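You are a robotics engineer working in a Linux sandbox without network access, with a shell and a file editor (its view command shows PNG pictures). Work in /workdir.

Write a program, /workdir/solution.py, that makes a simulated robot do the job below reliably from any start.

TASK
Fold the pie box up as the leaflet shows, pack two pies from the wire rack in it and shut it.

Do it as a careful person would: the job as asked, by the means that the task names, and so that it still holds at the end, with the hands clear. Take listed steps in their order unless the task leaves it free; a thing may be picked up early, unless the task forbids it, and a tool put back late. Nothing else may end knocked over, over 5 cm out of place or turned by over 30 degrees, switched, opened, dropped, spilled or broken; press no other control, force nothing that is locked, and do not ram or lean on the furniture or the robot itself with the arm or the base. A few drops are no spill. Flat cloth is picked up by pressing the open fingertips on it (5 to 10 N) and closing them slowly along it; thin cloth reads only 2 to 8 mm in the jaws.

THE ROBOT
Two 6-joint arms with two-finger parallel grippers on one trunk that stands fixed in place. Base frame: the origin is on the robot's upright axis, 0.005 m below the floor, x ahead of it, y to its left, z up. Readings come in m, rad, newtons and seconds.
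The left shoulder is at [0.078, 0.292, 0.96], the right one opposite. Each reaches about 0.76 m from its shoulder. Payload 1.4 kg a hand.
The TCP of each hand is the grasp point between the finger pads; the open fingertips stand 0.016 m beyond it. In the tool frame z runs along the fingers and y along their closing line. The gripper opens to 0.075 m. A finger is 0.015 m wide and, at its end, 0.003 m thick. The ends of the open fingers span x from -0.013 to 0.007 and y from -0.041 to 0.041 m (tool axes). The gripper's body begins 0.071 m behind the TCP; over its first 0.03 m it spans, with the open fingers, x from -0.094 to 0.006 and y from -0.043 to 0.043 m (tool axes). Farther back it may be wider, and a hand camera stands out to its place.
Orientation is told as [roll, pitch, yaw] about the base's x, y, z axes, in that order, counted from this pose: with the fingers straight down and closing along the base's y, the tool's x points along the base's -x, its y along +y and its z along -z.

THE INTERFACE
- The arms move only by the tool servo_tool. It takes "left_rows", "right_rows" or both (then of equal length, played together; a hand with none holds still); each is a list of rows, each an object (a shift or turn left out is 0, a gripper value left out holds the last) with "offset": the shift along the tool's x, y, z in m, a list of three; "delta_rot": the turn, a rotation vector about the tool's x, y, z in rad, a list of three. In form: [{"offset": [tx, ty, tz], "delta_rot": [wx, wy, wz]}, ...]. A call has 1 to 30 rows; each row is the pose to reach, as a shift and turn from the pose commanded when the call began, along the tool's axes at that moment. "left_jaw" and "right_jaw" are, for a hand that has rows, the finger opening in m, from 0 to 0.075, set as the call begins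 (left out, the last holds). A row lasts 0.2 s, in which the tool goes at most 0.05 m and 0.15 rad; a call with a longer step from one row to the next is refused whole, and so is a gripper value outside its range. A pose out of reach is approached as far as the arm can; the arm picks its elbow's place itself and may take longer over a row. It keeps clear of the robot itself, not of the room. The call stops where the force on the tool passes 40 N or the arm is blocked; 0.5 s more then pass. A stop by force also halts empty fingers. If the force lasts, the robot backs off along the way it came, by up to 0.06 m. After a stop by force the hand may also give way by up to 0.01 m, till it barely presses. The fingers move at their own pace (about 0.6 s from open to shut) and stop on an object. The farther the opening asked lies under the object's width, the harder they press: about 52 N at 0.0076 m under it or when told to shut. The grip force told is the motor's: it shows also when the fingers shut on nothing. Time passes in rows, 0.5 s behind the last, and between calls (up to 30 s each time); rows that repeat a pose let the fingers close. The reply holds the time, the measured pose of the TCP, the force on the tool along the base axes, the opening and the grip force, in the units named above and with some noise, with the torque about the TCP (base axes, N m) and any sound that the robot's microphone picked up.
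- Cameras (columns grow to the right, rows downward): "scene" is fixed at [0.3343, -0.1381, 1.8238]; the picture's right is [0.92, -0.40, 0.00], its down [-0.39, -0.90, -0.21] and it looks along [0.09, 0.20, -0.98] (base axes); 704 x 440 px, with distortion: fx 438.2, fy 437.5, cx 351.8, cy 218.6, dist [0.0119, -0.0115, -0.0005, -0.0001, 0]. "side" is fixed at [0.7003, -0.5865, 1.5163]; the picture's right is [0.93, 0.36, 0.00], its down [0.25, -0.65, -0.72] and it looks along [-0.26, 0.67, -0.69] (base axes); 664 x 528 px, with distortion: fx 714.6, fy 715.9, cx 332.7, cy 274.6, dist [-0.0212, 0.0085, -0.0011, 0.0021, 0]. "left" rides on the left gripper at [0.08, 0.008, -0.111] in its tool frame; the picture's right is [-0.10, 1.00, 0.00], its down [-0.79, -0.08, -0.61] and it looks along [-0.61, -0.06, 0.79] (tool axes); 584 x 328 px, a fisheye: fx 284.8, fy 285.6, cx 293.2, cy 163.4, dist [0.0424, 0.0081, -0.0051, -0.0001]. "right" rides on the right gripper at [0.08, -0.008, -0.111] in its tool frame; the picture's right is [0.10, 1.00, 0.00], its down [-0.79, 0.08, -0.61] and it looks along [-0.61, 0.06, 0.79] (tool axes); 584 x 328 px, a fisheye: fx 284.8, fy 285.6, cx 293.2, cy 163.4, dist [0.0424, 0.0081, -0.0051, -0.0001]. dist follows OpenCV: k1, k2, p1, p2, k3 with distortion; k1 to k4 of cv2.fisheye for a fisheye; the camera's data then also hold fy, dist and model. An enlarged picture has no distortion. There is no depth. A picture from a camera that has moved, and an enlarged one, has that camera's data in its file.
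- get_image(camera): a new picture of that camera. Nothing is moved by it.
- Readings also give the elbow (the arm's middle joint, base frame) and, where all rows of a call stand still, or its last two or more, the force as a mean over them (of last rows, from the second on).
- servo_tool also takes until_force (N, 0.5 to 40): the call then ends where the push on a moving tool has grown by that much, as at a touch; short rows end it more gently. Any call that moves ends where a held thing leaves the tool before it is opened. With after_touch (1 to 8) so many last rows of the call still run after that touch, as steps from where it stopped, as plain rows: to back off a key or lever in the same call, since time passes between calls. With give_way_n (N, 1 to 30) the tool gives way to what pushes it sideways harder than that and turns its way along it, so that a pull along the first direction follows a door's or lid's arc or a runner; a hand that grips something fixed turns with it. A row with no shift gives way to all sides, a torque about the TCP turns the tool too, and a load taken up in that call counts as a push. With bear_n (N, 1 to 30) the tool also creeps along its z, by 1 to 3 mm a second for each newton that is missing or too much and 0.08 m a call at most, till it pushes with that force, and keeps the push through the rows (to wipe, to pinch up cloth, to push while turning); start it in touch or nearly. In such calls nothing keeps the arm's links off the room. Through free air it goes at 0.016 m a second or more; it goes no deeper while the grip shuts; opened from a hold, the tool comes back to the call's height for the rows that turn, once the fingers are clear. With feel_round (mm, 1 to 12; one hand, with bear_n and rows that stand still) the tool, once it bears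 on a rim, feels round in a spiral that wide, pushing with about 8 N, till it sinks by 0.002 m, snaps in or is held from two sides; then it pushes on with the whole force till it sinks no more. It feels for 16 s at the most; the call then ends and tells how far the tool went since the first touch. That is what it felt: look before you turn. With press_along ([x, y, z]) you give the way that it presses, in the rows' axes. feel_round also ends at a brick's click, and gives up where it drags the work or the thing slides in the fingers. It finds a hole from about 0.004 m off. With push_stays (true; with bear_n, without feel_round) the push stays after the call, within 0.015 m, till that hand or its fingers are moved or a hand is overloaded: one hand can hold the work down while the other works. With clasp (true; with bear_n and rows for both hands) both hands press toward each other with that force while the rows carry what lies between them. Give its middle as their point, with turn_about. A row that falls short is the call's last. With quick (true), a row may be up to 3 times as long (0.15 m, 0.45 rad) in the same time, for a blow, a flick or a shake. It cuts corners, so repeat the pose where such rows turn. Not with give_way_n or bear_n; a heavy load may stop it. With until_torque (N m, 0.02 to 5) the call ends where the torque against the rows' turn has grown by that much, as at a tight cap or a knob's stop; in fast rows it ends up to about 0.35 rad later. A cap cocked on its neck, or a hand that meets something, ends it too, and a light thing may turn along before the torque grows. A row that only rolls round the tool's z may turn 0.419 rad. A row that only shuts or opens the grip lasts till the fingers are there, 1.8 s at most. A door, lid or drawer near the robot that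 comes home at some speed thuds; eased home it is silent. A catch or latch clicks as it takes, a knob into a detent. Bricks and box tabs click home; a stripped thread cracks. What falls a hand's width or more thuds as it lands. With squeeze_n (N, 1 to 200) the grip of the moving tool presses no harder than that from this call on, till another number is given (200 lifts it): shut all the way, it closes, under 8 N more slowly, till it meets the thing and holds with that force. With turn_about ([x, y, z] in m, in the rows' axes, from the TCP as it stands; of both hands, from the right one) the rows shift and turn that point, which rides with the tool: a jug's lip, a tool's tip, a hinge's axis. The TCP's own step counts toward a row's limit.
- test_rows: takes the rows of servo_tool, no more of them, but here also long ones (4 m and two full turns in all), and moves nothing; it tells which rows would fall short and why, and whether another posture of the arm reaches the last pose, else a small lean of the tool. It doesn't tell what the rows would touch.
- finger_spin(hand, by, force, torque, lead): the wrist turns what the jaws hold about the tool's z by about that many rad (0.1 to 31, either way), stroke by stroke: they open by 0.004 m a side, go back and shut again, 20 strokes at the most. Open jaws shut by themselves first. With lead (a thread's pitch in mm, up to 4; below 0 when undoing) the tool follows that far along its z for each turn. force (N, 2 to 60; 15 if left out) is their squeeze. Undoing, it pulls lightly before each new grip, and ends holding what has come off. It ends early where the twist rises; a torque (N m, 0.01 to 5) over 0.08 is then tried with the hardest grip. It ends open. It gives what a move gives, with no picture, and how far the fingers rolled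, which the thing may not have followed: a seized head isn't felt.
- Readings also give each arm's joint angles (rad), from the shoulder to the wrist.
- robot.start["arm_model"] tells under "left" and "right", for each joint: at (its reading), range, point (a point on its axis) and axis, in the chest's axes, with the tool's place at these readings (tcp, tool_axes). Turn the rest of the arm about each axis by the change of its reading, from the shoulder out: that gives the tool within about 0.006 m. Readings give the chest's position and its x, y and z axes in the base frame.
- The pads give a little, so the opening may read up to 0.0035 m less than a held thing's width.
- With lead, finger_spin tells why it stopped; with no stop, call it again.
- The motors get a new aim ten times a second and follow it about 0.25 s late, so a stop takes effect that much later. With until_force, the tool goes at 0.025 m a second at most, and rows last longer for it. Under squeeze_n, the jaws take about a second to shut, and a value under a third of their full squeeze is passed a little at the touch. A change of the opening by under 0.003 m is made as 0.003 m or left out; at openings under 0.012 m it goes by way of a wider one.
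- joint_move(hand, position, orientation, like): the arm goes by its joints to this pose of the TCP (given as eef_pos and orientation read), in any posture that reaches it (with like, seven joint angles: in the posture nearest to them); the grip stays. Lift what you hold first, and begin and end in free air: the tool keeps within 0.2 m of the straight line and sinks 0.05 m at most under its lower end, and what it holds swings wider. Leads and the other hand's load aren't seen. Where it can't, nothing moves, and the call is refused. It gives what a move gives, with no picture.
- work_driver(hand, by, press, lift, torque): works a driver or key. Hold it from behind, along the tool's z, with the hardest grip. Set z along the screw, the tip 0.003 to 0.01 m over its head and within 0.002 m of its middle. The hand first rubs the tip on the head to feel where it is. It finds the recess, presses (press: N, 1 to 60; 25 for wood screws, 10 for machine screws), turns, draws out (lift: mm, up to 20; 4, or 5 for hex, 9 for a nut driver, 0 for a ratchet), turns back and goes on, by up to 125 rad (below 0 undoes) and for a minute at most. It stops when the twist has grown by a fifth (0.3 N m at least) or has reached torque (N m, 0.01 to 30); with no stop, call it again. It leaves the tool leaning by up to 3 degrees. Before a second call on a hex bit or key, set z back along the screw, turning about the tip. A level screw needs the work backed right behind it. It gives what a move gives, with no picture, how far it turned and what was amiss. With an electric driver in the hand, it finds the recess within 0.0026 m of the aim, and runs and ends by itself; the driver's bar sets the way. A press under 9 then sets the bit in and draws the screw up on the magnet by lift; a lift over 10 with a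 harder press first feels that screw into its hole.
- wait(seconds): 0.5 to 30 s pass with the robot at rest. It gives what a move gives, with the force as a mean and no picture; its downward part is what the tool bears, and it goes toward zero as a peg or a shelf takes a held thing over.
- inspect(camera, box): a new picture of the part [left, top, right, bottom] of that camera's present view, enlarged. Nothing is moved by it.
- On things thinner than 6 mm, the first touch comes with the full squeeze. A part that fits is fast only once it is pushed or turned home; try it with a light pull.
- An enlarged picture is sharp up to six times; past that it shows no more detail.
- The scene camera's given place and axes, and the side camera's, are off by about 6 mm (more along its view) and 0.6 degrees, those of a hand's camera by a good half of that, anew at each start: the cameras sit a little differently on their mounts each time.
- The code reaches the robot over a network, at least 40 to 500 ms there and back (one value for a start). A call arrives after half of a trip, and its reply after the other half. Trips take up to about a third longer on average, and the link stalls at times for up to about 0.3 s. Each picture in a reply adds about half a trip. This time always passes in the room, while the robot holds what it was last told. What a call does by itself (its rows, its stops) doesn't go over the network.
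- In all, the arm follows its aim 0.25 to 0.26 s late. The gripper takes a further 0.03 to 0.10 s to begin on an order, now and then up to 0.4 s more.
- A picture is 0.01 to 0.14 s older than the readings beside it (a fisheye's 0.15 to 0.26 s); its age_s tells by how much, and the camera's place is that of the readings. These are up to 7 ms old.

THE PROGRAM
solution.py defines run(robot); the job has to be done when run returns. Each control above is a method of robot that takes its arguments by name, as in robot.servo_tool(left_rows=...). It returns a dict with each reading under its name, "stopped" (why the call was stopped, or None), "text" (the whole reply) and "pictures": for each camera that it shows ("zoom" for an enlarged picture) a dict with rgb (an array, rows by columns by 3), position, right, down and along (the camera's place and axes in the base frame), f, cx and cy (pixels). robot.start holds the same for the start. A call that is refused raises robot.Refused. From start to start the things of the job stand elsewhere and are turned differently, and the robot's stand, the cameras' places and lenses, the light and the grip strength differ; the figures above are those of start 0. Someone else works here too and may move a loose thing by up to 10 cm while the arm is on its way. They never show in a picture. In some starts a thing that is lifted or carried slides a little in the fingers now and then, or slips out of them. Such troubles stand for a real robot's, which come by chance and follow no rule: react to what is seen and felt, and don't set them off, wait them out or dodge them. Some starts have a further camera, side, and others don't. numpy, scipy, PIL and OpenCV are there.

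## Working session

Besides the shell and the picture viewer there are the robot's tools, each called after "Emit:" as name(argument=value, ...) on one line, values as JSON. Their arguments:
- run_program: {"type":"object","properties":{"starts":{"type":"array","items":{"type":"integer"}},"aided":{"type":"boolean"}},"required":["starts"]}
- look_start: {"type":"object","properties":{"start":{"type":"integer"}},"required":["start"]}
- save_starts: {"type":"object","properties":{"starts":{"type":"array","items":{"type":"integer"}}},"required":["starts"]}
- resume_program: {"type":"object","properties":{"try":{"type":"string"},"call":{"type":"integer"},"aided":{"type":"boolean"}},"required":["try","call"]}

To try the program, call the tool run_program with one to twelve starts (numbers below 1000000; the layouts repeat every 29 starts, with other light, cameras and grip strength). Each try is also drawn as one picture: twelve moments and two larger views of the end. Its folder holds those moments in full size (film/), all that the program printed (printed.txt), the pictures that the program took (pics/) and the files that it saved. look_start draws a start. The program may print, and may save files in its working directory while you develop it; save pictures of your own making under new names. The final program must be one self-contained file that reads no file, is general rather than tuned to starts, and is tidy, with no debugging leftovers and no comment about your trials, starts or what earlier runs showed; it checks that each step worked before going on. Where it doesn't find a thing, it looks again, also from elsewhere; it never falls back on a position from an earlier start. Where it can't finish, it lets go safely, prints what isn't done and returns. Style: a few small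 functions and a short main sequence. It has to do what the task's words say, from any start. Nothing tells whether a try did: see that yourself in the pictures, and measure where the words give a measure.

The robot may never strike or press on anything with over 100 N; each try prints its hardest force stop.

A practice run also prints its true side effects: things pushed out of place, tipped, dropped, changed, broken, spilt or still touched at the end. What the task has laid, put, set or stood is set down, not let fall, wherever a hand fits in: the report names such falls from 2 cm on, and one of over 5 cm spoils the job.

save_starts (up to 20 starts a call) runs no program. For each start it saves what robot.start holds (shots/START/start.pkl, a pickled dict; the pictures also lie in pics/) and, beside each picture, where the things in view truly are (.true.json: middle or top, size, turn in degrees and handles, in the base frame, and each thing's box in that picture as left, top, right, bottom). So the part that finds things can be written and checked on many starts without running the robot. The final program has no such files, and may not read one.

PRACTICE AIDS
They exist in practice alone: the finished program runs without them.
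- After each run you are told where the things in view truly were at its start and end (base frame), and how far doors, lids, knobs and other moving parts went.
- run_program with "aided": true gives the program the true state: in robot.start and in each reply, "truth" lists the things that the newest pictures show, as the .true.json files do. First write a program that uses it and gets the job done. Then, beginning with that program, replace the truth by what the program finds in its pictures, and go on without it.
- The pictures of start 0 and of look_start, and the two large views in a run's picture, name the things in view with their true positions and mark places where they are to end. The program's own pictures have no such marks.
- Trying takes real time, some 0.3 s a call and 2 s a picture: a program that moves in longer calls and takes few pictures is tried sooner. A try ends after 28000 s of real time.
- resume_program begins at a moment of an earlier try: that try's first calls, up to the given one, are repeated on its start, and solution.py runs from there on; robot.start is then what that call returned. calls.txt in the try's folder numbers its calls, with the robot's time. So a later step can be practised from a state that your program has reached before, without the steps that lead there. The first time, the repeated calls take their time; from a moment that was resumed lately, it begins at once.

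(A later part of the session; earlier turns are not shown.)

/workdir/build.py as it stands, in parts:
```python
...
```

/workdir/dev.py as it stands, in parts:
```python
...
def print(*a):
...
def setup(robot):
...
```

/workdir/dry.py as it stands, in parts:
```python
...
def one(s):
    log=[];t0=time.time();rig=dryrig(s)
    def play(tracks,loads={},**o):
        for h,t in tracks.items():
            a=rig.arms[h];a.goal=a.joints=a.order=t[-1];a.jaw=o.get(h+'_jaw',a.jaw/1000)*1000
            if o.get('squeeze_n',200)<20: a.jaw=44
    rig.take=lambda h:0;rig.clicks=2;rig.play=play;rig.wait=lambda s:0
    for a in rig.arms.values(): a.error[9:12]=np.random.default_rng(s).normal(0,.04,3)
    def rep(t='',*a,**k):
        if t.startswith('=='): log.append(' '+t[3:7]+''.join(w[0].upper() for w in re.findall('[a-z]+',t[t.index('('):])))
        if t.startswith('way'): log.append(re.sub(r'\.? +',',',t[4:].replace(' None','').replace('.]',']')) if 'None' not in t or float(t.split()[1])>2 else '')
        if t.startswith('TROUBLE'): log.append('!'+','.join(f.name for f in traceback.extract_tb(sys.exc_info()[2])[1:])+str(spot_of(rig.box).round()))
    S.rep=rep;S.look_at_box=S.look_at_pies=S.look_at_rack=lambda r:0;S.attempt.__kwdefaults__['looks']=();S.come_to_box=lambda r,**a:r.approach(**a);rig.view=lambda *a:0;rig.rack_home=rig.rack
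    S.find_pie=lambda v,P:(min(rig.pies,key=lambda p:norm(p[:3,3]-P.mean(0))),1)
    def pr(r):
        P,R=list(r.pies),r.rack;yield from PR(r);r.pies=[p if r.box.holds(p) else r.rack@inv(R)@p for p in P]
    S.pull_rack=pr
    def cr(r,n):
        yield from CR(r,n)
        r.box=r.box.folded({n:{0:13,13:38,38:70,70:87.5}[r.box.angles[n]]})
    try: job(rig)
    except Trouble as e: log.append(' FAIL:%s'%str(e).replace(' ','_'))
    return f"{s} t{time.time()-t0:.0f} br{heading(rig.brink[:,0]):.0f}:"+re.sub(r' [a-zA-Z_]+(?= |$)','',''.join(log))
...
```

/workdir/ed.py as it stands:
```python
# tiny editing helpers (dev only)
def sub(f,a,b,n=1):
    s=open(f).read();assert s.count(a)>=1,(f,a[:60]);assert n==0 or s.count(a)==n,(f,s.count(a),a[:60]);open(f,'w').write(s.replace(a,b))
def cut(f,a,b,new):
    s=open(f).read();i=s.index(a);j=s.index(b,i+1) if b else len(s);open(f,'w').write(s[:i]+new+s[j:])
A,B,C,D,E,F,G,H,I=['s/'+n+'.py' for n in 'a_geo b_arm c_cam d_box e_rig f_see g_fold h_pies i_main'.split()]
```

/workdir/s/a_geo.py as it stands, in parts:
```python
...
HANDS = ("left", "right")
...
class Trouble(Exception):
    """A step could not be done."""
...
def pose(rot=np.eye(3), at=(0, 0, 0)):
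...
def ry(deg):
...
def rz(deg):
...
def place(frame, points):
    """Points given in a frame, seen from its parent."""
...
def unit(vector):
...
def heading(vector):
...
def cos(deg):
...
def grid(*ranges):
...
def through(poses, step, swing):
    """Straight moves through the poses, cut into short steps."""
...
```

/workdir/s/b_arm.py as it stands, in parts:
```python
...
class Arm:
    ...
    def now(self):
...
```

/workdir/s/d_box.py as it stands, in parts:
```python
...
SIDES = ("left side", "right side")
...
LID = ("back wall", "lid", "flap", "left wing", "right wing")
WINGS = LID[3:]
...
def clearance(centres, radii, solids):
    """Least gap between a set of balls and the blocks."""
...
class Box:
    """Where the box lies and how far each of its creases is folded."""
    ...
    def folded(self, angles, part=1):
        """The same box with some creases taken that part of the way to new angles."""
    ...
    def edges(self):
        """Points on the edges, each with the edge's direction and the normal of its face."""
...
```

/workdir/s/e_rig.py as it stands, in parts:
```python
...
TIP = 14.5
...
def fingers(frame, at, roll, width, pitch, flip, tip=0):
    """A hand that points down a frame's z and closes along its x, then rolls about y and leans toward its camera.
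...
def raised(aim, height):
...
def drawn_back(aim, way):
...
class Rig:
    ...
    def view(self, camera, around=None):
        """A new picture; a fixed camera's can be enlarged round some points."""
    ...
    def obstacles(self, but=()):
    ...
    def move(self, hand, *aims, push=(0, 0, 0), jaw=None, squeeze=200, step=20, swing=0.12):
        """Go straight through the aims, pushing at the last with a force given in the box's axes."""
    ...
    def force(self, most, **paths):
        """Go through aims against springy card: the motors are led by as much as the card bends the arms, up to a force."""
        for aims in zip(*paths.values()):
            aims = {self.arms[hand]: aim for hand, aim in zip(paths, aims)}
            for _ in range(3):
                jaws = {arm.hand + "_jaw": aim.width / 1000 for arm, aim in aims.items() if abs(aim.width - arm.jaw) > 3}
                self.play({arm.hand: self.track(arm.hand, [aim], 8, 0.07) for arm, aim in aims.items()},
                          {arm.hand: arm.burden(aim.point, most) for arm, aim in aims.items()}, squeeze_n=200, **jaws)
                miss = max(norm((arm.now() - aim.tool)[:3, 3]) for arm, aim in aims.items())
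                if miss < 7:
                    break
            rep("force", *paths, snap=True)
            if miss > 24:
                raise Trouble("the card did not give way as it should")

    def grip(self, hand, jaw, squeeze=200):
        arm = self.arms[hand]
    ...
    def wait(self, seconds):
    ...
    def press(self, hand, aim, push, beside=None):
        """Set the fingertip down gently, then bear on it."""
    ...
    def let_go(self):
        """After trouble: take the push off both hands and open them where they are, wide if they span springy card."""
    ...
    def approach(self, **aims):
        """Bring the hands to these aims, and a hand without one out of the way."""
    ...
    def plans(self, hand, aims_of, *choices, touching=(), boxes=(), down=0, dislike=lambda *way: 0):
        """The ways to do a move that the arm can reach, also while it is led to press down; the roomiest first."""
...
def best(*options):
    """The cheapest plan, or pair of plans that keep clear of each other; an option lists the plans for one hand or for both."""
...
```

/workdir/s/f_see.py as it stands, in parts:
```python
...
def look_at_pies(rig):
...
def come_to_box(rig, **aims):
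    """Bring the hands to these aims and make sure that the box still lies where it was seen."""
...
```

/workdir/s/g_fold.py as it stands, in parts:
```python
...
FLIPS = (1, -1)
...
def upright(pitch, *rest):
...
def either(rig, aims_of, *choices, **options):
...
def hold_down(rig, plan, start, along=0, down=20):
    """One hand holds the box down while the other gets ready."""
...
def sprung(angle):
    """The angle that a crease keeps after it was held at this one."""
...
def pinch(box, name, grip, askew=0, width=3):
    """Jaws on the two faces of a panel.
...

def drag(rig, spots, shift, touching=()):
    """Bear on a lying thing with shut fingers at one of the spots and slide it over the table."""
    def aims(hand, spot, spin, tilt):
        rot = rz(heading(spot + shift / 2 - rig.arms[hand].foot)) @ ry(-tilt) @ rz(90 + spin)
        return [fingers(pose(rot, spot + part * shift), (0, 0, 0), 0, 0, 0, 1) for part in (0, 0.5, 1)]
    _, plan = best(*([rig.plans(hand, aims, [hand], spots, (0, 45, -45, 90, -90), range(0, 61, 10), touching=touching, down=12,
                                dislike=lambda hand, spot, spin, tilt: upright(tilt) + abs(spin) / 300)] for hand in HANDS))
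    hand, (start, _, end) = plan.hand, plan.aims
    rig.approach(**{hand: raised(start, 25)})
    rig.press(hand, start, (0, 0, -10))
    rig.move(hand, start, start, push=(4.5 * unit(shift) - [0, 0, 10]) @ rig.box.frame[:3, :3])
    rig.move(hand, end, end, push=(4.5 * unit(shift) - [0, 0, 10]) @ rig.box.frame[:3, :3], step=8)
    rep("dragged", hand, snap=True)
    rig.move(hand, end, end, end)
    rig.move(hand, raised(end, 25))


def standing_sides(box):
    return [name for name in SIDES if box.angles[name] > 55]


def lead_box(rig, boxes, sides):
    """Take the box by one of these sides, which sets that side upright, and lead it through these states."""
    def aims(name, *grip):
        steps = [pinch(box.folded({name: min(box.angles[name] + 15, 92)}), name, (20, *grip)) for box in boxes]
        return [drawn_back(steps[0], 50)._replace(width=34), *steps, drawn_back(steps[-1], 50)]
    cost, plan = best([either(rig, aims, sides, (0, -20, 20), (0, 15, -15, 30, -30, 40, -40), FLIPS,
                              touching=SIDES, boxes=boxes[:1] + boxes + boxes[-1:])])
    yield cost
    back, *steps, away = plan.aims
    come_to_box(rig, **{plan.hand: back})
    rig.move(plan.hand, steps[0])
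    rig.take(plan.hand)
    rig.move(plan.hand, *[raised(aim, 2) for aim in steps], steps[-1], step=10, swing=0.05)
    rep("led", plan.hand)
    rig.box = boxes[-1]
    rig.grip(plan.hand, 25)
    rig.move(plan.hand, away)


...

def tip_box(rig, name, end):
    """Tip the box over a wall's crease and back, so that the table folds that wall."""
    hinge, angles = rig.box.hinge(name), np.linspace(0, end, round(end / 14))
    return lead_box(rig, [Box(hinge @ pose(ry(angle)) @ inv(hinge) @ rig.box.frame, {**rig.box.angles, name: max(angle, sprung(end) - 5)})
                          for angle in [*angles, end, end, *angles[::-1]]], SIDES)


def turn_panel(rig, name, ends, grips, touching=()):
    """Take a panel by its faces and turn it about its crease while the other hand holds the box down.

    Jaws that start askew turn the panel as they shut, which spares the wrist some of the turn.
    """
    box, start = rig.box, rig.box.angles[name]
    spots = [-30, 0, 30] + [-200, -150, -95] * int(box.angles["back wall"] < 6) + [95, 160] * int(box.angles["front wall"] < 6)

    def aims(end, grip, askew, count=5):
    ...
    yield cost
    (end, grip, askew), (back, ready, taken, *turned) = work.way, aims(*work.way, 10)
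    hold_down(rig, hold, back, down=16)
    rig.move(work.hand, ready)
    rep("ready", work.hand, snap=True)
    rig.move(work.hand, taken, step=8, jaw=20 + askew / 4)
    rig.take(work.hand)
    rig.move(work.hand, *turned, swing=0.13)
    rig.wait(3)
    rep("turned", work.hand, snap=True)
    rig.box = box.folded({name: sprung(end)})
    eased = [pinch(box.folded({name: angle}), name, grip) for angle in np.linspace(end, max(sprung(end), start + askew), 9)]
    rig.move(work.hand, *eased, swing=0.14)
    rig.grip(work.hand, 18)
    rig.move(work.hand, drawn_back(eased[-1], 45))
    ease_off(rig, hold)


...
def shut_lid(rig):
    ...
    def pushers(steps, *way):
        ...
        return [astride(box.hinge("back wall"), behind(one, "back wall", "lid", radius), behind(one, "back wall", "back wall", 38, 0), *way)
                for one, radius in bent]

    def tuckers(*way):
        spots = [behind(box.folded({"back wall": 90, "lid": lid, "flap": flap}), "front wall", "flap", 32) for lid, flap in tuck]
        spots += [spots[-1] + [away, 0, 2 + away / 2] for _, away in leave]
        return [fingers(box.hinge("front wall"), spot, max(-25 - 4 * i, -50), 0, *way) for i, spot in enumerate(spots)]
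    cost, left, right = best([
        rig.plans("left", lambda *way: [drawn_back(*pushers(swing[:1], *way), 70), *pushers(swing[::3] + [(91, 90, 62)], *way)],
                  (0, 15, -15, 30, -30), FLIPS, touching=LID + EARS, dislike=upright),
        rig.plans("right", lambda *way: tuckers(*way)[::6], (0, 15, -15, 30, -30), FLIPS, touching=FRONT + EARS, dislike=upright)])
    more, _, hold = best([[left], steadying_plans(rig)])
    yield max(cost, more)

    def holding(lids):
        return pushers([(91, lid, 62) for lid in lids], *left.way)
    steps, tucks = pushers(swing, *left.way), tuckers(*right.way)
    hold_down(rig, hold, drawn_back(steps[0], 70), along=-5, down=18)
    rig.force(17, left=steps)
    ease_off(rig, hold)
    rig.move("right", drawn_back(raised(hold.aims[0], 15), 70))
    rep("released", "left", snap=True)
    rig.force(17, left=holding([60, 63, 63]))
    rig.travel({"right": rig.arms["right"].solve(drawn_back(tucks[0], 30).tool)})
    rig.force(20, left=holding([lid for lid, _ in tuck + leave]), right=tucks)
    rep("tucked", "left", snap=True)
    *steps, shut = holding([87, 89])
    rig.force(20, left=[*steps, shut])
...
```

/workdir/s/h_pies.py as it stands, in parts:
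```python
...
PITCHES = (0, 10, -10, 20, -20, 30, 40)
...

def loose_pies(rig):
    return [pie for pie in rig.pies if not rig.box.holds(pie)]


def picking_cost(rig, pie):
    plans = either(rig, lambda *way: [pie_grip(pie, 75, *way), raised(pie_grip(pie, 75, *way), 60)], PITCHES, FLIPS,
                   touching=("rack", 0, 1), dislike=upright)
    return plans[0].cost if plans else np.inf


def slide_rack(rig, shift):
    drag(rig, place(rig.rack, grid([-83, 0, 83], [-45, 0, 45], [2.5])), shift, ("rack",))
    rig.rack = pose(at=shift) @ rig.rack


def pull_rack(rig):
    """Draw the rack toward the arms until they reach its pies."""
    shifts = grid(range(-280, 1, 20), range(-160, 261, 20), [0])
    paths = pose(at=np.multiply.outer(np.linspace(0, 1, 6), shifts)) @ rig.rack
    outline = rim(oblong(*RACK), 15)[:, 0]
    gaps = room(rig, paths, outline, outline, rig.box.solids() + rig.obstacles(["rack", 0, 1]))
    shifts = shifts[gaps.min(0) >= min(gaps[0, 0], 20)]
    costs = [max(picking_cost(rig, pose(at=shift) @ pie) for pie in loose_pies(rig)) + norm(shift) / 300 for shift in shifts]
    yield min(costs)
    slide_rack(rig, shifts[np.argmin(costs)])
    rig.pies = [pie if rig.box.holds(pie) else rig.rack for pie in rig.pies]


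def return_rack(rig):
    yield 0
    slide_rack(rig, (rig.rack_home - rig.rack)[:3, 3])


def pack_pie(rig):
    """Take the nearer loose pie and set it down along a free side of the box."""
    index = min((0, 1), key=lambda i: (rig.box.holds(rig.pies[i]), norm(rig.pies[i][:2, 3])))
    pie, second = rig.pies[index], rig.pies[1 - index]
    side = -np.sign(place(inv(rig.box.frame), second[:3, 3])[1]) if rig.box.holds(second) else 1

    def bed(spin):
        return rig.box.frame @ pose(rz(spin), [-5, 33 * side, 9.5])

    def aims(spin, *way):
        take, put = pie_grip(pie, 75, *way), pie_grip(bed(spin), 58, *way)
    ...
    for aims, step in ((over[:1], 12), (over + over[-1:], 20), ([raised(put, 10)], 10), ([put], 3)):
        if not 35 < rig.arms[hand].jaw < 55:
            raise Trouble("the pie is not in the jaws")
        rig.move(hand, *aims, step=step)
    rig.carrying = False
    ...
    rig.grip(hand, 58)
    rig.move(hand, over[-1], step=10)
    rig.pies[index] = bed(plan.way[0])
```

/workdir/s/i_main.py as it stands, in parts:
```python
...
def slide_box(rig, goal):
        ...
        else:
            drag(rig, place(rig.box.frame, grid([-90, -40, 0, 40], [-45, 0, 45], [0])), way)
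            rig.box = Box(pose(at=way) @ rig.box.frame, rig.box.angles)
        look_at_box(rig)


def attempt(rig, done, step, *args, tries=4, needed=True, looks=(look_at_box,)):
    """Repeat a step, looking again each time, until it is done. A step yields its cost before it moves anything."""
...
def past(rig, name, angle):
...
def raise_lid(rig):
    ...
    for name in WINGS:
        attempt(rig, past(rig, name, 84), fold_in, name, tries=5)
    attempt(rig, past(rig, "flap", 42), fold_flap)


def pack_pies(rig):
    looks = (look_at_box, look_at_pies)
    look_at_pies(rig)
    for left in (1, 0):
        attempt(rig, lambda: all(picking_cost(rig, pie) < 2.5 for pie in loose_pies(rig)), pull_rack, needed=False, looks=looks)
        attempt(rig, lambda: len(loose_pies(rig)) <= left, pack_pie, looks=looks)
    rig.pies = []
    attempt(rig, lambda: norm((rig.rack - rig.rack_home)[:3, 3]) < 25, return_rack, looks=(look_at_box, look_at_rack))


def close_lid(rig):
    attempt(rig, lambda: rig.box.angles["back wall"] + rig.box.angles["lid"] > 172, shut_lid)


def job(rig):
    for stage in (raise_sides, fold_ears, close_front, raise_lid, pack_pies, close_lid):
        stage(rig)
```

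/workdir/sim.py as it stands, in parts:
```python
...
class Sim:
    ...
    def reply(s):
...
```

```bash
cd /workdir && cat > e1.py <<'E'
from ed import *
cut(G,"def drag(","def standing_sides(",'''def drag(rig, frame, goal, spots, widths=(0,), touching=()):
    """Bear on a lying thing among these spots of it and slide it over the table.

    It swings the less, the wider the fingertips stand and the nearer they are to the line along which its middle goes.
    """
    way = unit((goal - frame)[:3, 3])

    def start(hand, spot, width, spin, pitch):
        spot = place(frame, spot)
        return fingers(pose(rz(heading(spot - rig.arms[hand].foot) + 90 + spin), spot), (0, 0, 0), 0, width, pitch, 1)

    def aims(*grip):
        aim = start(*grip)
        return [aim._replace(tool=tool) for tool in steps @ aim.tool]

    def dislike(hand, spot, width, spin, pitch):
        tips = place(inv(frame) @ start(hand, spot, width, spin, 0).tool, grid([0], [-width / 2, width / 2], [TIP]))
        beyond = np.max(np.abs(tips) - np.abs(spots).max(0))
        return 20 * (beyond > 5) + (np.cross(frame[:3, :3] @ spot, way)[2] / (12 + width)) ** 2 + upright(pitch) + abs(spin) / 300 - width / 100
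    steps = np.array(through([frame, goal], 50, 0.2)) @ inv(frame)
    _, plan = best(*([rig.plans(hand, aims, [hand], spots, widths, range(-90, 91, 18), range(0, 61, 10), touching=touching, down=12,
                                dislike=dislike)] for hand in HANDS))
    hand, (first, *later, last), push = plan.hand, plan.aims, (4.5 * way - [0, 0, 10]) @ rig.box.frame[:3, :3]
    come_to_box(rig, **{hand: raised(first, 25)})
    rig.press(hand, first, (0, 0, -10))
    rig.move(hand, first, first, push=push)
    rig.move(hand, *later, last, last, push=push, step=8)
    rep("dragged", hand, snap=True)
    rig.move(hand, last, last, last)
    rig.move(hand, raised(last, 25))


''')
sub(I,"drag(rig, place(rig.box.frame, grid([-90, -40, 0, 40], [-45, 0, 45], [0])), way)\n            rig.box = Box(pose(at=way) @ rig.box.frame, rig.box.angles)",
"middle = rig.box.frame @ pose(at=[-45, 0, 0])\n            drag(rig, middle, pose(at=way) @ middle, grid([-45, 0, 45, 85], [-45, 0, 45], [0]))\n            rig.box = Box(pose(at=way) @ rig.box.frame, rig.box.angles)")
sub(G,'''    """Take the box by one of these sides, which sets that side upright, and lead it through these states."""
    def aims(name, *grip):
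        steps = [pinch(box.folded({name: min(box.angles[name] + 15, 92)}), name, (20, *grip)) for box in boxes]''',
'''    """Take the box by one of these sides and lead it through these states.

    That sets the side upright: a little inward while the front wall has to pass it, then a little outward for the wings.
    """
    def aims(name, *grip):
        angle = 86 if rig.loose == LID else min(rig.box.angles[name] + 15, 92)
        steps = [pinch(box.folded({name: angle}), name, (20, *grip)) for box in boxes]''')
sub(G,'''boxes=boxes[:1] + boxes + boxes[-1:])])
    yield cost
''','''boxes=boxes[:1] + boxes + boxes[-1:])])
    yield cost + np.exp((24 - clearance(boxes[0].edges()[:, 0], 0, rig.obstacles())) / 6) * (boxes[0].frame == boxes[-1].frame).all() * (len(boxes) > 1)
''')
sub(G," + np.exp((24 - clearance(boxes[0].edges()[:, 0], 0, rig.obstacles())) / 6) * (boxes[0].frame == boxes[-1].frame).all() * (len(boxes) > 1)","")
cut(G,"def tip_box(","def turn_panel(",'''def tip_box(rig, name, end):
    """Tip the box over a wall's crease and back, so that the table folds that wall. The lying card needs room to slide."""
    hinge, angles = rig.box.hinge(name), np.linspace(0, end, round(end / 14))
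    boxes = [Box(hinge @ pose(ry(angle)) @ inv(hinge) @ rig.box.frame, {**rig.box.angles, name: max(angle, sprung(end) - 5)})
             for angle in [*angles, end, end, *angles[::-1]]]
    for cost in lead_box(rig, boxes, SIDES):
        yield cost + np.exp(4 - clearance(rig.box.edges()[:, 0], 0, rig.obstacles()) / 6)


''')
sub(G,"    rig.wait(3)\n    rep(\"turned\"","    rig.wait(14 if name in WINGS else 3)      # the longer a crease is held, the less it springs back\n    rep(\"turned\"")
sub(G,'''    def tuckers(*way):''','''    def below(*way):
        aim, = pushers(swing[:1], *way)
        rear = place(inv(box.frame), box.edges()[:, 0])[:, 0].min() - place(inv(box.frame) @ aim.tool, aim.point)[0]
        return aim._replace(tool=pose(at=box.frame[:3, 0] * (rear - 45)) @ aim.tool, width=0)

    def tuckers(*way):''')
sub(G,"[drawn_back(*pushers(swing[:1], *way), 70), *pushers","[below(*way), *pushers")
sub(G,'''    hold_down(rig, hold, drawn_back(steps[0], 70), along=-5, down=18)
    rig.force(17, left=steps)
''','''    hold_down(rig, hold, left.aims[0], along=-5, down=18)
    if rig.force(17, left=steps) > 11:
        raise Trouble("the wings do not go in")
''')
sub(E,'''                raise Trouble("the card did not give way as it should")
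''','''                raise Trouble("the card did not give way as it should")
        return miss
''')
cut(H,"def loose_pies(","def picking_cost(","")
cut(H,"def slide_rack(","def pull_rack(",'''def slide_rack(rig, goal):
    drag(rig, rig.rack, goal, grid([-84, -45, 0, 45, 84], range(-50, 51, 25), [2.5]), (0, 40, 72), ("rack",))
    rig.rack, rig.pies = goal, [goal @ inv(rig.rack) @ pie for pie in rig.pies]


''')
sub(H,"loose_pies(rig)","rig.pies")
cut(H,"    slide_rack(rig, shifts[","def pack_pie(",'''    slide_rack(rig, paths[-1, np.argmin(costs)])


def return_rack(rig):
    yield 0
    slide_rack(rig, rig.rack_home @ pose(rz(180 * (rig.rack_home[:, 0] @ rig.rack[:, 0] < 0))))


''')
sub(H,'''    shifts = shifts[gaps.min(0) >= min(gaps[0, 0], 20)]
''','''    shifts = shifts[gaps.min(0) >= min(gaps[0, 0], 20)]
''')
sub(H,"paths[-1, np.argmin(costs)]","pose(at=shifts[np.argmin(costs)]) @ rig.rack")
cut(H,"    index = min((0, 1)","\n    def bed(",'''    index = np.argmin([norm(pie[:2, 3]) for pie in rig.pies])
    pie, side = rig.pies[index], -np.sign(rig.packed[0][1, 3]) if rig.packed else 1
''')
sub(H,"    rig.pies[index] = bed(plan.way[0])\n","    rig.packed.append(inv(rig.box.frame) @ bed(plan.way[0]))\n    del rig.pies[index]\n")
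cut(I,"def pack_pies(","def job(",'''def pack_pies(rig):
    looks = (look_at_box, look_at_pies)
    look_at_pies(rig)
    for count in (1, 2):
        attempt(rig, lambda: all(picking_cost(rig, pie) < 2.5 for pie in rig.pies), pull_rack, needed=False, looks=looks)
        attempt(rig, lambda: len(rig.packed) >= count, pack_pie, tries=6, looks=looks)
    attempt(rig, lambda: rack_is_home(rig), return_rack, tries=3, needed=False, looks=(look_at_box, look_at_rack))


def close_lid(rig):
    def shut():
        return rig.box.angles["back wall"] + rig.box.angles["lid"] > 172
    for last in (False, False, False, True):
        attempt(rig, shut, shut_lid, tries=1, needed=last)
        for side, wing in () if shut() else zip(SIDES, WINGS):
            attempt(rig, shut, square_side, side, tries=1, needed=False)
            attempt(rig, past(rig, wing, 90), fold_in, wing, tries=1, needed=False)


''')
sub(H,"def return_rack(",'''def rack_is_home(rig):
    return norm((rig.rack - rig.rack_home)[:3, 3]) < 35 and abs(rig.rack_home[:, 0] @ rig.rack[:, 0]) > cos(20)


def return_rack(''')
sub(I,'''        attempt(rig, past(rig, name, 84), fold_in, name, tries=5)
''','''        attempt(rig, past(rig, name, 84), fold_in, name, tries=5)
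        attempt(rig, past(rig, name, 89), fold_in, name, tries=1, needed=False)
''')
sub('dry.py',"    S.pull_rack=pr\n","")
sub('dry.py',"        if t.startswith('TROUBLE')","        if t.startswith('plan') and 'array' in t: log.append('{'+re.sub(r'array|[ \\'()]|left|right|\\.0?(?=,)|plan','',t)+'}')\n        if t.startswith('TROUBLE')")
E
python3 e1.py; sed -n '/^def between/,/^def grid/p;/^def through/,/^$/p' s/a_geo.py | head -40; timeout 560 python3 dry.py "[2,5,6,7,13,16]"
```

```text
def between(a, b, count):
    """So many poses, evenly from one to another."""
    part = np.linspace(0, 1, count)[:, None]
    return pose(a[:3, :3] @ turn(part * rotvec(a[:3, :3].T @ b[:3, :3])), a[:3, 3] + part * (b - a)[:3, 3])


def through(poses, step, swing):
def through(poses, step, swing):
    """Straight moves through the poses, cut into short steps."""
    """Straight moves through the poses, cut into short steps."""
    out = [poses[0]]
    out = [poses[0]]
    for a, b in zip(poses, poses[1:]):
    for a, b in zip(poses, poses[1:]):
        count = int(max(norm((b - a)[:3, 3]) / step, norm(rotvec(a[:3, :3].T @ b[:3, :3])) / swing) + 0.999) or 1
        count = int(max(norm((b - a)[:3, 3]) / step, norm(rotvec(a[:3, :3].T @ b[:3, :3])) / swing) + 0.999) or 1
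        out.extend(between(a, b, count + 1)[1:])
        out.extend(between(a, b, count + 1)[1:])
    return np.array(out)
    return np.array(out)



2 t161 br55: foldLFE1.1,[385,190,-85] foldRFE2.1,[360,190,-73] tip_BW0.9,[360,190,-85] foldLW1.1,[485,110,-73] foldRW1.6,[410,150,-61] foldRW0.7,[435,150,-49] fold1.3,[385,190,-85] pull{3.87[l,3.87,,[-45.,25.,2.5],72,-18,50]} retu{5.86[l,5.86,,[-84.,-50.,2.5],0,18,30]}
5 t114 br44: foldRFE1.7,[385,110,-85] foldLW1.1,[460,30,-85] foldRW1.3,[410,110,-61] fold1.5,[385,150,-85] pull{0.24[r,0.24,,[84.,0.,2.5],72,-18,20]} pack1.5,[385,230,-97] retu{-0.30[r,-0.3,,[45.,-25.,2.5],72,18,30]} shut0.4,[385,150,-85]
6 t102 br33: creaLS0.1,[385,150,-85] foldLW1.3,[435,30,-85] foldRW1.5,[385,110,-73] foldRW0.8,[385,110,-61] fold1.5,[385,150,-85] pull{-0.18[r,-0.18,,[-84.,0.,2.5],72,18,20]} retu{-0.57[r,-0.57,,[-45.,0.,2.5],72,0,20]}
7 t98 br41: foldRFE1.7,[385,110,-85] foldLW1.5,[435,30,-85] foldRW1.6,[360,110,-73] foldRW1.0,[385,110,-61] fold1.5,[385,150,-85] pull{0.11[r,0.11,,[-45.,25.,2.5],72,-36,20]} retu{-0.42[r,-0.42,,[0.,0.,2.5],72,0,30]}
13 t102 br40: tip_FW0.6,[385,110,-85] foldLW1.3,[435,-10,-85] foldRW1.0,[410,30,-73] fold1.5,[385,150,-85] pull{-0.07[r,-0.07,,[45.,-25.,2.5],72,-18,30]} retu{-0.39[r,-0.39,,[45.,-25.,2.5],72,-18,30]}
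```

```bash
cd /workdir && cat > e1.py <<'E'
from ed import *
cut(H,"def rack_is_home(","def pack_pie(",'''def rack_is_home(rig):
    return norm((rig.rack - rig.rack_home)[:3, 3]) < 40 and abs(rig.rack_home[:, 0] @ rig.rack[:, 0]) > cos(22)


def return_rack(rig):
    """Slide the rack back, stopping a finger's width short: at home it may be out of reach or stand on a mat."""
    yield 0
    short = pose(at=20 * unit((rig.rack - rig.rack_home)[:3, 3]))
    slide_rack(rig, short @ rig.rack_home @ pose(rz(180 * (rig.rack_home[:, 0] @ rig.rack[:, 0] < 0))))


''')
E
python3 e1.py; cat > t.py <<'E'
def main(robot):
    rig=setup(robot);looks=(look_at_box,look_at_pies)
    def rk(): print('RACK',f0([*rig.rack[:2,3],heading(rig.rack[:,0])]))
    rk();attempt(rig, lambda: all(picking_cost(rig, pie) < 2.5 for pie in rig.pies), pull_rack, needed=False, looks=looks);rk()
    for n,(depth,sq) in enumerate([(9,4),(12,4),(9,5.5),(5,4)]*2):
        i=int(np.argsort([norm(p[:2,3]) for p in rig.pies])[sq>5 and 1 or 0]);pie=rig.pies[i]
        g=lambda *w:drawn_back(fingers(pie,(0,0,8),0,75,*w),-depth)
        _,pl=best([either(rig,lambda *w:[g(*w),raised(g(*w),60)],PITCHES,FLIPS,touching=('rack',0,1),dislike=upright)]);h=pl.hand;take,up=pl.aims;a=rig.arms[h]
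        rig.approach(**{h:up});rig.view(h);rig.move(h,take,step=10);rig.grip(h,0,squeeze=sq);rig.wait(1.5);o=['T d%d s%.1f p%d'%(depth,sq,pl.way[0])]
        def lg():
            p=min(D.pies,key=lambda p:norm(place(D.G,np.array(p['centre'])*1000)-a.now()[:3,3]))
            o.append('(%s t%d w%.1f f%.1f)'%(f0(place(inv(a.now())@D.G,np.array(p['centre'])*1000)[::2]),p['tilt'],a.jaw,rig.reply[h+'_grasp_force']))
        lg();rig.carrying=True
        try:
            rig.move(h,raised(take,30),step=12);lg()
            rig.move(h,*[raised(take,30)._replace(tool=raised(take,30).tool@pose(rz(k*12),[k*20,k*20,0])) for k in(1,-1,1,-1,0)]);lg()
            rig.move(h,raised(take,10),step=10);rig.move(h,take,step=3)
        except Trouble as t: o.append('SLIP')
        print(*o);rig.let_go();rig.move(h,up,step=10);look_at_pies(rig)
    rig.pies=[];rk()
E
python3 build.py; (python3 trk.py 068:12 > v/0.txt & python3 trk.py 068:31 > v/1.txt &) ; sleep 1
```

```text
(no output)
```

Emit:
run_program(starts=[34,42,55], aided=true)

```text
start 34: the program ran to its end; ended at 798 s after 419 calls; force stops 0; side effects: bx rack was pushed out of place; picture: runs/069_start34/film.png
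truly, at the start (base frame, m): pie box middle [0.43, 0.155, 0.727], turned 32.0 degrees; pie middle [0.702, -0.114, 0.755], turned 11.0 degrees; pie box inside top [0.429, 0.156, 0.729], turned 32.0 degrees; pie middle [0.614, -0.125, 0.754], turned 4.0 degrees; pie box back wall middle [0.38, 0.235, 0.727], turned to -0.0 degrees (shut 90.0, open 0.0); pie box left back ear middle [0.29, 0.178, 0.727], turned to 0.0 degrees (shut 90.0, open 0.0); pie box lid middle [0.333, 0.311, 0.727], turned to 0.0 degrees (shut 90.0, open 0.0); pie box left lid wing middle [0.25, 0.263, 0.727], turned to 0.0 degrees (shut 90.0, open 0.0); pie box left side middle [0.339, 0.098, 0.727], turned to 0.0 degrees (shut 90.0, open 0.0); pie box right back ear middle [0.471, 0.291, 0.727], turned to 0.0 degrees (shut 90.0, open 0.0); pie box right lid wing middle [0.413, 0.365, 0.727], turned to 0.0 degrees (shut 90.0, open 0.0); pie box lid flap middle [0.288, 0.383, 0.727], turned to 0.0 degrees (shut 90.0, open 0.0); pie box right side middle [0.521, 0.212, 0.727], turned to -0.0 degrees (shut 90.0, open 0.0); pie box front wall middle [0.48, 0.074, 0.727], turned to -0.0 degrees (shut 90.0, open 0.0); pie box left front ear middle [0.39, 0.018, 0.727], turned to -0.0 degrees (shut 90.0, open 0.0); pie box wall top middle [0.496, 0.05, 0.727], turned to -0.0 degrees (shut 90.0, open 0.0)
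truly, at the end (base frame, m): pie box middle [0.392, 0.226, 0.727], turned 32.0 degrees; pie middle [0.503, -0.026, 0.753], turned 9.0 degrees; pie box inside top [0.392, 0.228, 0.729], turned 32.0 degrees; pie middle [0.578, -0.012, 0.753], turned 12.0 degrees; pie box lid flap middle [0.249, 0.455, 0.727], turned to 0.0 degrees (shut 90.0, open 0.0); pie box lid middle [0.295, 0.383, 0.727], turned to -0.0 degrees (shut 90.0, open 0.0); pie box left lid wing middle [0.212, 0.334, 0.727], turned to 0.0 degrees (shut 90.0, open 0.0); pie box right lid wing middle [0.374, 0.436, 0.727], turned to 0.0 degrees (shut 90.0, open 0.0); teal t-shirt middle [0.057, 0.653, 0.749], its own corners (two of the hem, then the upper outer ends) [[0.006, 0.577, 0.727], [0.097, 0.583, 0.741], [0.157, 0.627, 0.737], [-0.038, 0.702, 0.727]], the middle of its top edge [0.157, 0.703, 0.74], 24% lying open; pie box back wall middle [0.342, 0.307, 0.727], turned to 0.0 degrees (shut 90.0, open 0.0); pie box left back ear middle [0.252, 0.25, 0.727], turned to 0.0 degrees (shut 90.0, open 0.0); pie box right back ear middle [0.433, 0.363, 0.727], turned to 0.0 degrees (shut 90.0, open 0.0); pie box left side middle [0.302, 0.17, 0.727], turned to 0.0 degrees (shut 90.0, open 0.0); pie box right side middle [0.483, 0.283, 0.727], turned to 0.0 degrees (shut 90.0, open 0.0)
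truly, parts that move: pie box back wall turns from 90 (shut) to 0 (open) degrees: -0 at the start, -0 to -0 on the way, 0 at the end; pie box left back ear turns from 90 (shut) to 0 (open) degrees: 0 at the start, 0 to 0 on the way, 0 at the end; pie box lid turns from 90 (shut) to 0 (open) degrees: 0 at the start, 0 to 0 on the way, -0 at the end; pie box left lid wing turns from 90 (shut) to 0 (open) degrees: 0 at the start, 0 to 0 on the way, 0 at the end; pie box left side turns from 90 (shut) to 0 (open) degrees: 0 at the start, 0 to 0 on the way, 0 at the end; pie box right back ear turns from 90 (shut) to 0 (open) degrees: 0 at the start, 0 to 0 on the way, 0 at the end; pie box right lid wing turns from 90 (shut) to 0 (open) degrees: 0 at the start, 0 to 0 on the way, 0 at the end; pie box lid flap turns from 90 (shut) to 0 (open) degrees: 0 at the start, 0 to 0 on the way, 0 at the end

start 42: the program ran to its end; ended at 666 s after 366 calls; force stops 0; side effects: bx rack was pushed out of place; picture: runs/069_start42/film.png
truly, at the start (base frame, m): pie box middle [0.443, 0.043, 0.729], turned 8.0 degrees; pie middle [0.692, -0.088, 0.755], turned 53.0 degrees; pie box inside top [0.443, 0.045, 0.73], turned 8.0 degrees; pie middle [0.634, -0.154, 0.755], turned 46.0 degrees; pie box left front ear middle [0.349, -0.065, 0.729], turned to -0.0 degrees (shut 90.0, open 0.0); pie box left back ear middle [0.324, 0.123, 0.729], turned to 0.0 degrees (shut 90.0, open 0.0); pie box left lid wing middle [0.323, 0.216, 0.729], turned to 0.0 degrees (shut 90.0, open 0.0); pie box left side middle [0.337, 0.029, 0.729], turned to 0.0 degrees (shut 90.0, open 0.0); pie box back wall middle [0.43, 0.137, 0.729], turned to -0.0 degrees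 (shut 90.0, open 0.0); pie box inner wall middle [0.463, -0.107, 0.729], turned to -0.0 degrees (shut 90.0, open 0.0); pie box wall top middle [0.459, -0.079, 0.729], turned to -0.0 degrees (shut 90.0, open 0.0); pie box front wall middle [0.455, -0.05, 0.729], turned to -0.0 degrees (shut 90.0, open 0.0); pie box lid middle [0.418, 0.226, 0.729], turned to -0.0 degrees (shut 90.0, open 0.0); pie box lid flap middle [0.407, 0.31, 0.729], turned to 0.0 degrees (shut 90.0, open 0.0); pie box right back ear middle [0.536, 0.151, 0.729], turned to 0.0 degrees (shut 90.0, open 0.0); pie box right lid wing middle [0.513, 0.242, 0.729], turned to 0.0 degrees (shut 90.0, open 0.0)
truly, at the end (base frame, m): pie box middle [0.443, 0.043, 0.729], turned 8.0 degrees; pie middle [0.495, -0.272, 0.755], turned 47.0 degrees; pie box inside top [0.443, 0.045, 0.73], turned 8.0 degrees; pie middle [0.562, -0.214, 0.755], turned 47.0 degrees; teal t-shirt middle [0.06, 0.566, 0.75], its own corners (two of the hem, then the upper outer ends) [[0.004, 0.494, 0.729], [0.096, 0.493, 0.742], [0.159, 0.533, 0.738], [-0.031, 0.622, 0.728]], the middle of its top edge [0.164, 0.608, 0.741], 24% lying open; pie box lid flap middle [0.407, 0.31, 0.729], turned to 0.0 degrees (shut 90.0, open 0.0); pie box left lid wing middle [0.323, 0.216, 0.729], turned to 0.0 degrees (shut 90.0, open 0.0); wire rack middle [0.524, -0.24, 0.734], turned -42.0 degrees; pie box lid middle [0.418, 0.226, 0.729], turned to -0.0 degrees (shut 90.0, open 0.0)
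truly, parts that move: pie box left front ear turns from 90 (shut) to 0 (open) degrees: -0 at the start, -0 to -0 on the way, -0 at the end; pie box left back ear turns from 90 (shut) to 0 (open) degrees: 0 at the start, 0 to 0 on the way, 0 at the end; pie box left lid wing turns from 90 (shut) to 0 (open) degrees: 0 at the start, 0 to 0 on the way, 0 at the end; pie box left side turns from 90 (shut) to 0 (open) degrees: 0 at the start, 0 to 0 on the way, 0 at the end; pie box back wall turns from 90 (shut) to 0 (open) degrees: -0 at the start, -0 to -0 on the way, -0 at the end; pie box inner wall turns from 90 (shut) to 0 (open) degrees: -0 at the start, -0 to -0 on the way, -0 at the end; pie box wall top turns from 90 (shut) to 0 (open) degrees: -0 at the start, -0 to -0 on the way, -0 at the end; pie box front wall turns from 90 (shut) to 0 (open) degrees: -0 at the start, -0 to -0 on the way, -0 at the end

start 55: the program ran to its end; ended at 636 s after 353 calls; force stops 0; side effects: bx rack was pushed out of place; picture: runs/069_start55/film.png
truly, at the start (base frame, m): pie box middle [0.339, 0.125, 0.738], turned 23.0 degrees; pie middle [0.609, -0.05, 0.765], turned 25.0 degrees; pie box inside top [0.338, 0.127, 0.74], turned 23.0 degrees; pie middle [0.526, -0.082, 0.765], turned 18.0 degrees; pie box back wall middle [0.302, 0.212, 0.738], turned to -0.0 degrees (shut 90.0, open 0.0); pie box left side middle [0.24, 0.083, 0.738], turned to 0.0 degrees (shut 90.0, open 0.0); pie box left back ear middle [0.204, 0.17, 0.738], turned to 0.0 degrees (shut 90.0, open 0.0); pie box front wall middle [0.376, 0.038, 0.738], turned to -0.0 degrees (shut 90.0, open 0.0); pie box right side middle [0.438, 0.167, 0.738], turned to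 -0.0 degrees (shut 90.0, open 0.0); pie box right back ear middle [0.4, 0.254, 0.738], turned to 0.0 degrees (shut 90.0, open 0.0); pie box lid middle [0.267, 0.295, 0.738], turned to 0.0 degrees (shut 90.0, open 0.0); pie box left front ear middle [0.278, -0.004, 0.738], turned to -0.0 degrees (shut 90.0, open 0.0); pie box wall top middle [0.387, 0.012, 0.738], turned to -0.0 degrees (shut 90.0, open 0.0); pie box left lid wing middle [0.177, 0.26, 0.738], turned to 0.0 degrees (shut 90.0, open 0.0); pie box right front ear middle [0.475, 0.08, 0.738], turned to -0.0 degrees (shut 90.0, open 0.0); pie box right lid wing middle [0.354, 0.335, 0.738], turned to 0.0 degrees (shut 90.0, open 0.0)
truly, at the end (base frame, m): pie box middle [0.339, 0.125, 0.738], turned 23.0 degrees; pie middle [0.462, -0.104, 0.765], turned 18.0 degrees; pie box inside top [0.338, 0.127, 0.74], turned 23.0 degrees; pie middle [0.548, -0.07, 0.765], turned 24.0 degrees; pie box lid flap middle [0.233, 0.373, 0.738], turned to 0.0 degrees (shut 90.0, open 0.0); pie box lid middle [0.267, 0.295, 0.738], turned to 0.0 degrees (shut 90.0, open 0.0); pie box right lid wing middle [0.354, 0.335, 0.738], turned to 0.0 degrees (shut 90.0, open 0.0); pie box left lid wing middle [0.177, 0.26, 0.738], turned to 0.0 degrees (shut 90.0, open 0.0); teal t-shirt middle [-0.038, 0.643, 0.76], its own corners (two of the hem, then the upper outer ends) [[-0.088, 0.567, 0.739], [0.003, 0.574, 0.752], [0.063, 0.618, 0.748], [-0.134, 0.692, 0.738]], the middle of its top edge [0.062, 0.694, 0.751], 24% lying open; box leaflet middle [0.53, 0.427, 0.87], turned -40.0 degrees; pie box back wall middle [0.302, 0.212, 0.738], turned to -0.0 degrees (shut 90.0, open 0.0); pie box right back ear middle [0.4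, 0.254, 0.738], turned to 0.0 degrees (shut 90.0, open 0.0); pie box left back ear middle [0.204, 0.17, 0.738], turned to 0.0 degrees (shut 90.0, open 0.0)
truly, parts that move: pie box back wall turns from 90 (shut) to 0 (open) degrees: -0 at the start, -0 to -0 on the way, -0 at the end; pie box left side turns from 90 (shut) to 0 (open) degrees: 0 at the start, 0 to 0 on the way, 0 at the end; pie box left back ear turns from 90 (shut) to 0 (open) degrees: 0 at the start, 0 to 0 on the way, 0 at the end; pie box front wall turns from 90 (shut) to 0 (open) degrees: -0 at the start, -0 to -0 on the way, -0 at the end; pie box right side turns from 90 (shut) to 0 (open) degrees: -0 at the start, -0 to -0 on the way, -0 at the end; pie box right back ear turns from 90 (shut) to 0 (open) degrees: 0 at the start, 0 to 0 on the way, 0 at the end; pie box lid turns from 90 (shut) to 0 (open) degrees: 0 at the start, 0 to 0 on the way, 0 at the end; pie box left front ear turns from 90 (shut) to 0 (open) degrees: -0 at the start, -0 to -0 on the way, -0 at the end
```

```bash
cd /workdir && for s in 34 42 55; do grep -h "^T d\|RACK\|drag\|EXC\|plan\|TROU" runs/069_start$s/log.txt | cut -c1-200; done; cat v/0.txt v/1.txt
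```

```text
RACK 652 -119 7
plan 0.05 [l, 0.05, left, array[0, 0, 0], 0, 0, 0]
dragged c164 [-72 3 0] -0/0 | |e[-3 -1 1] w0 P[-4 0 -11]
plan 0.05 [l, 0.05, left, array[0, 0, 0], 0, 0, 0]
dragged c181 [-10 2 0] 0/0 | |e[2 -2 0] w0 P[-4 2 -11]
plan 0.34 [r, 0.34, right, array[-45. , -25. ,   2.5], 72, 36, 30]
dragged c198 [-1 0 0] -0/0 | |e[7 -3 0] w75 P[3 -2 -11]
plan 0.27 [r, 0.27, right, array[-84. ,   0. ,   2.5], 72, -18, 20]
dragged c224 [-1 0 0] -0/0 | |e[-11 1 -2] w74 P[-2 -1 -9]
RACK 545 -14 9
T d9 s4.0 p-10 (0 8 t0 w42.2 f4.0) (-1 7 t1 w42.2 f4.2) SLIP
T d12 s4.0 p-10 (-2 5 t0 w42.2 f3.6) (-3 4 t1 w42.2 f3.5) SLIP
T d9 s5.5 p40 (0 9 t0 w39.8 f8.0) (0 9 t1 w39.8 f7.5) (-2 8 t1 w39.8 f6.7)
T d5 s4.0 p-10 (-3 14 t0 w33.3 f5.1) SLIP
T d9 s4.0 p-10 (-1 8 t0 w41.5 f4.9) (-1 7 t1 w41.1 f5.1) (-1 6 t0 w41.5 f5.1)
T d12 s4.0 p-10 (-1 3 t0 w42.2 f4.6) (-2 3 t1 w42.2 f3.5) (-2 3 t1 w42.2 f4.3)
T d9 s5.5 p40 (0 8 t0 w39.8 f7.4) (0 7 t2 w39.8 f6.9) (-1 7 t1 w39.8 f7.5)
T d5 s4.0 p-10 (1 10 t0 w42.2 f4.1) SLIP
RACK 544 -14 9
RACK 672 -123 49
plan -0.20 [r, -0.2, right, array[-84. ,   0. ,   2.5], 72, 36, 30]
dragged c181 [0 0 0] -0/0 | |e[0 -1 2] w75 P[2 -3 -12]
RACK 532 -241 48
T d9 s4.0 p0 (0 9 t0 w42.3 f3.6) (0 9 t0 w42.0 f3.4) (0 9 t1 w42.3 f3.7)
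T d12 s4.0 p0 (0 5 t0 w42.3 f3.5) (0 5 t0 w42.0 f3.2) (-1 6 t1 w42.0 f3.2)
T d9 s5.5 p20 (2 8 t0 w42.3 f11.0) (2 8 t1 w39.1 f5.8) SLIP
T d5 s4.0 p0 (0 11 t0 w42.3 f4.2) SLIP
T d9 s4.0 p0 (0 9 t0 w41.2 f4.7) (-1 8 t0 w41.2 f5.0) (-2 9 t0 w41.2 f4.4)
T d12 s4.0 p0 (0 5 t0 w42.3 f3.7) (-1 5 t0 w42.0 f3.6) (0 5 t0 w42.0 f3.6)
T d9 s5.5 p20 (-2 6 t0 w37.7 f6.0) (-1 7 t1 w37.7 f6.1) (-4 6 t1 w37.7 f6.7)
T d5 s4.0 p0 (0 13 t1 w36.0 f5.0) SLIP
RACK 532 -241 48
RACK 562 -61 21
plan -0.35 [r, -0.35, right, array[-84. ,   0. ,   2.5], 72, 0, 20]
dragged c163 [-1 0 0] 0/0 | |e[0 -5 3] w75 P[0 -3 -13]
RACK 501 -83 21
T d9 s4.0 p0 (-1 8 t0 w42.5 f4.3) (-1 8 t1 w42.5 f4.2) (-4 7 t1 w42.5 f4.6)
T d12 s4.0 p0 (1 6 t0 w42.2 f3.7) (1 7 t0 w42.5 f4.3) (0 7 t1 w42.5 f4.0)
T d9 s5.5 p40 (-1 9 t0 w40.5 f6.9) (0 9 t0 w40.5 f7.1) (2 11 t2 w40.5 f6.5)
T d5 s4.0 p0 (2 11 t0 w42.2 f4.3) (1 12 t0 w42.2 f4.1) (1 11 t1 w42.2 f3.5)
T d9 s4.0 p0 (-2 8 t0 w42.5 f3.8) SLIP
T d12 s4.0 p0 (0 5 t0 w42.5 f4.0) (1 6 t0 w42.5 f4.4) (0 7 t1 w42.5 f3.8)
T d9 s5.5 p40 (4 9 t0 w40.8 f8.5) (5 10 t2 w40.5 f7.0) (5 12 t2 w40.5 f6.8)
T d5 s4.0 p0 (0 12 t0 w42.5 f3.6) (-1 14 t0 w42.5 f4.1) (-1 12 t0 w42.5 f3.7)
RACK 501 -83 21
068:12 11 [ 0.6  0.4 -0. ] 0.51 RB-11>-4
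068:12 14 [0.4 0.6 0. ] 0.50 RF92>96
068:12 15 [ 0.5  0.3 -0.1] 0.46 LB92>-13
068:12 20 [-0.9  0.5  0.2] 0.46 WT91>81 IW89>98
068:12 23 [-1.9  1.7  0.2] 0.54 LID-1>-5 FL-4>-0
068:12 24 [-1.7  1.8  0.4] 0.51 BW28>33 LID-1>-8
068:12 27 [-1.6  2.   0.4] 0.48 WT94>90 IW85>90
068:12 28 [-1.3  1.9  0.3] 0.49 WT94>90 IW85>90
068:12 29 [-1.4  1.6  0.3] 0.47 WT94>90 IW85>90
068:12 30 [13.2 -0.2 -3.3] 0.48 BW79>50
068:12 31 [-2.1  1.   0.2] 0.43 IW85>90 RW89>94
068:12 32 [19.5 -1.4 -5. ] 0.43 BW89>50 LID20>16
068:12 33 [-2.4  0.7  0.1] 0.41 IW86>90 BW48>53 LID20>13 FL50>55
068:12 34 [ 7.7 -1.5  0.1] 0.45 BW75>49
068:12 35 [ 7.5 -1.2  0.2] 0.41 IW86>90 BW75>50
068:12 36 [-2.1 -1.7  0. ] 0.43 
068:12 37 mean [ 0.86  0.47 -0.12] max [19.54  1.97  5.05] q 0.41
068:31 6 [0.2 0.  0.1] 0.72 RS9>7 WT-0>5
068:31 7 [ 0.4 -0.3 -0. ] 0.71 WT-0>5
068:31 8 [ 0.1  0.  -0. ] 0.69 WT-0>5
068:31 21 [-0.1  0.1 -0. ] 0.54 RF90>81
068:31 22 [-0.1 -0.3 -0.1] 0.55 WT90>80 IW89>99
068:31 37 [-1.3 -0.4 -0.1] 0.46 LS89>92 RW90>151
068:31 38 mean [-0.11 -0.04  0.08] max [1.36 0.77 0.35] q 0.46
```

```bash
cd /workdir && python3 - <<'E'
from ed import *
sub('t.py',"[(9,4),(12,4),(9,5.5),(5,4)]*2","[(14,4),(14,5)]*6")
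sub('t.py',"print(*o);rig.let_go();rig.move(h,up,step=10);look_at_pies(rig)","print(*o);rig.let_go();rig.move(h,up,step=10)\n        if o[-1]=='SLIP' or n%4==3: look_at_pies(rig)")
sub('t.py',"    rig.pies=[];rk()","    attempt(rig, lambda: rack_is_home(rig), return_rack, tries=3, needed=False, looks=looks);rk()")
E
python3 build.py
```

```text
(no output)
```

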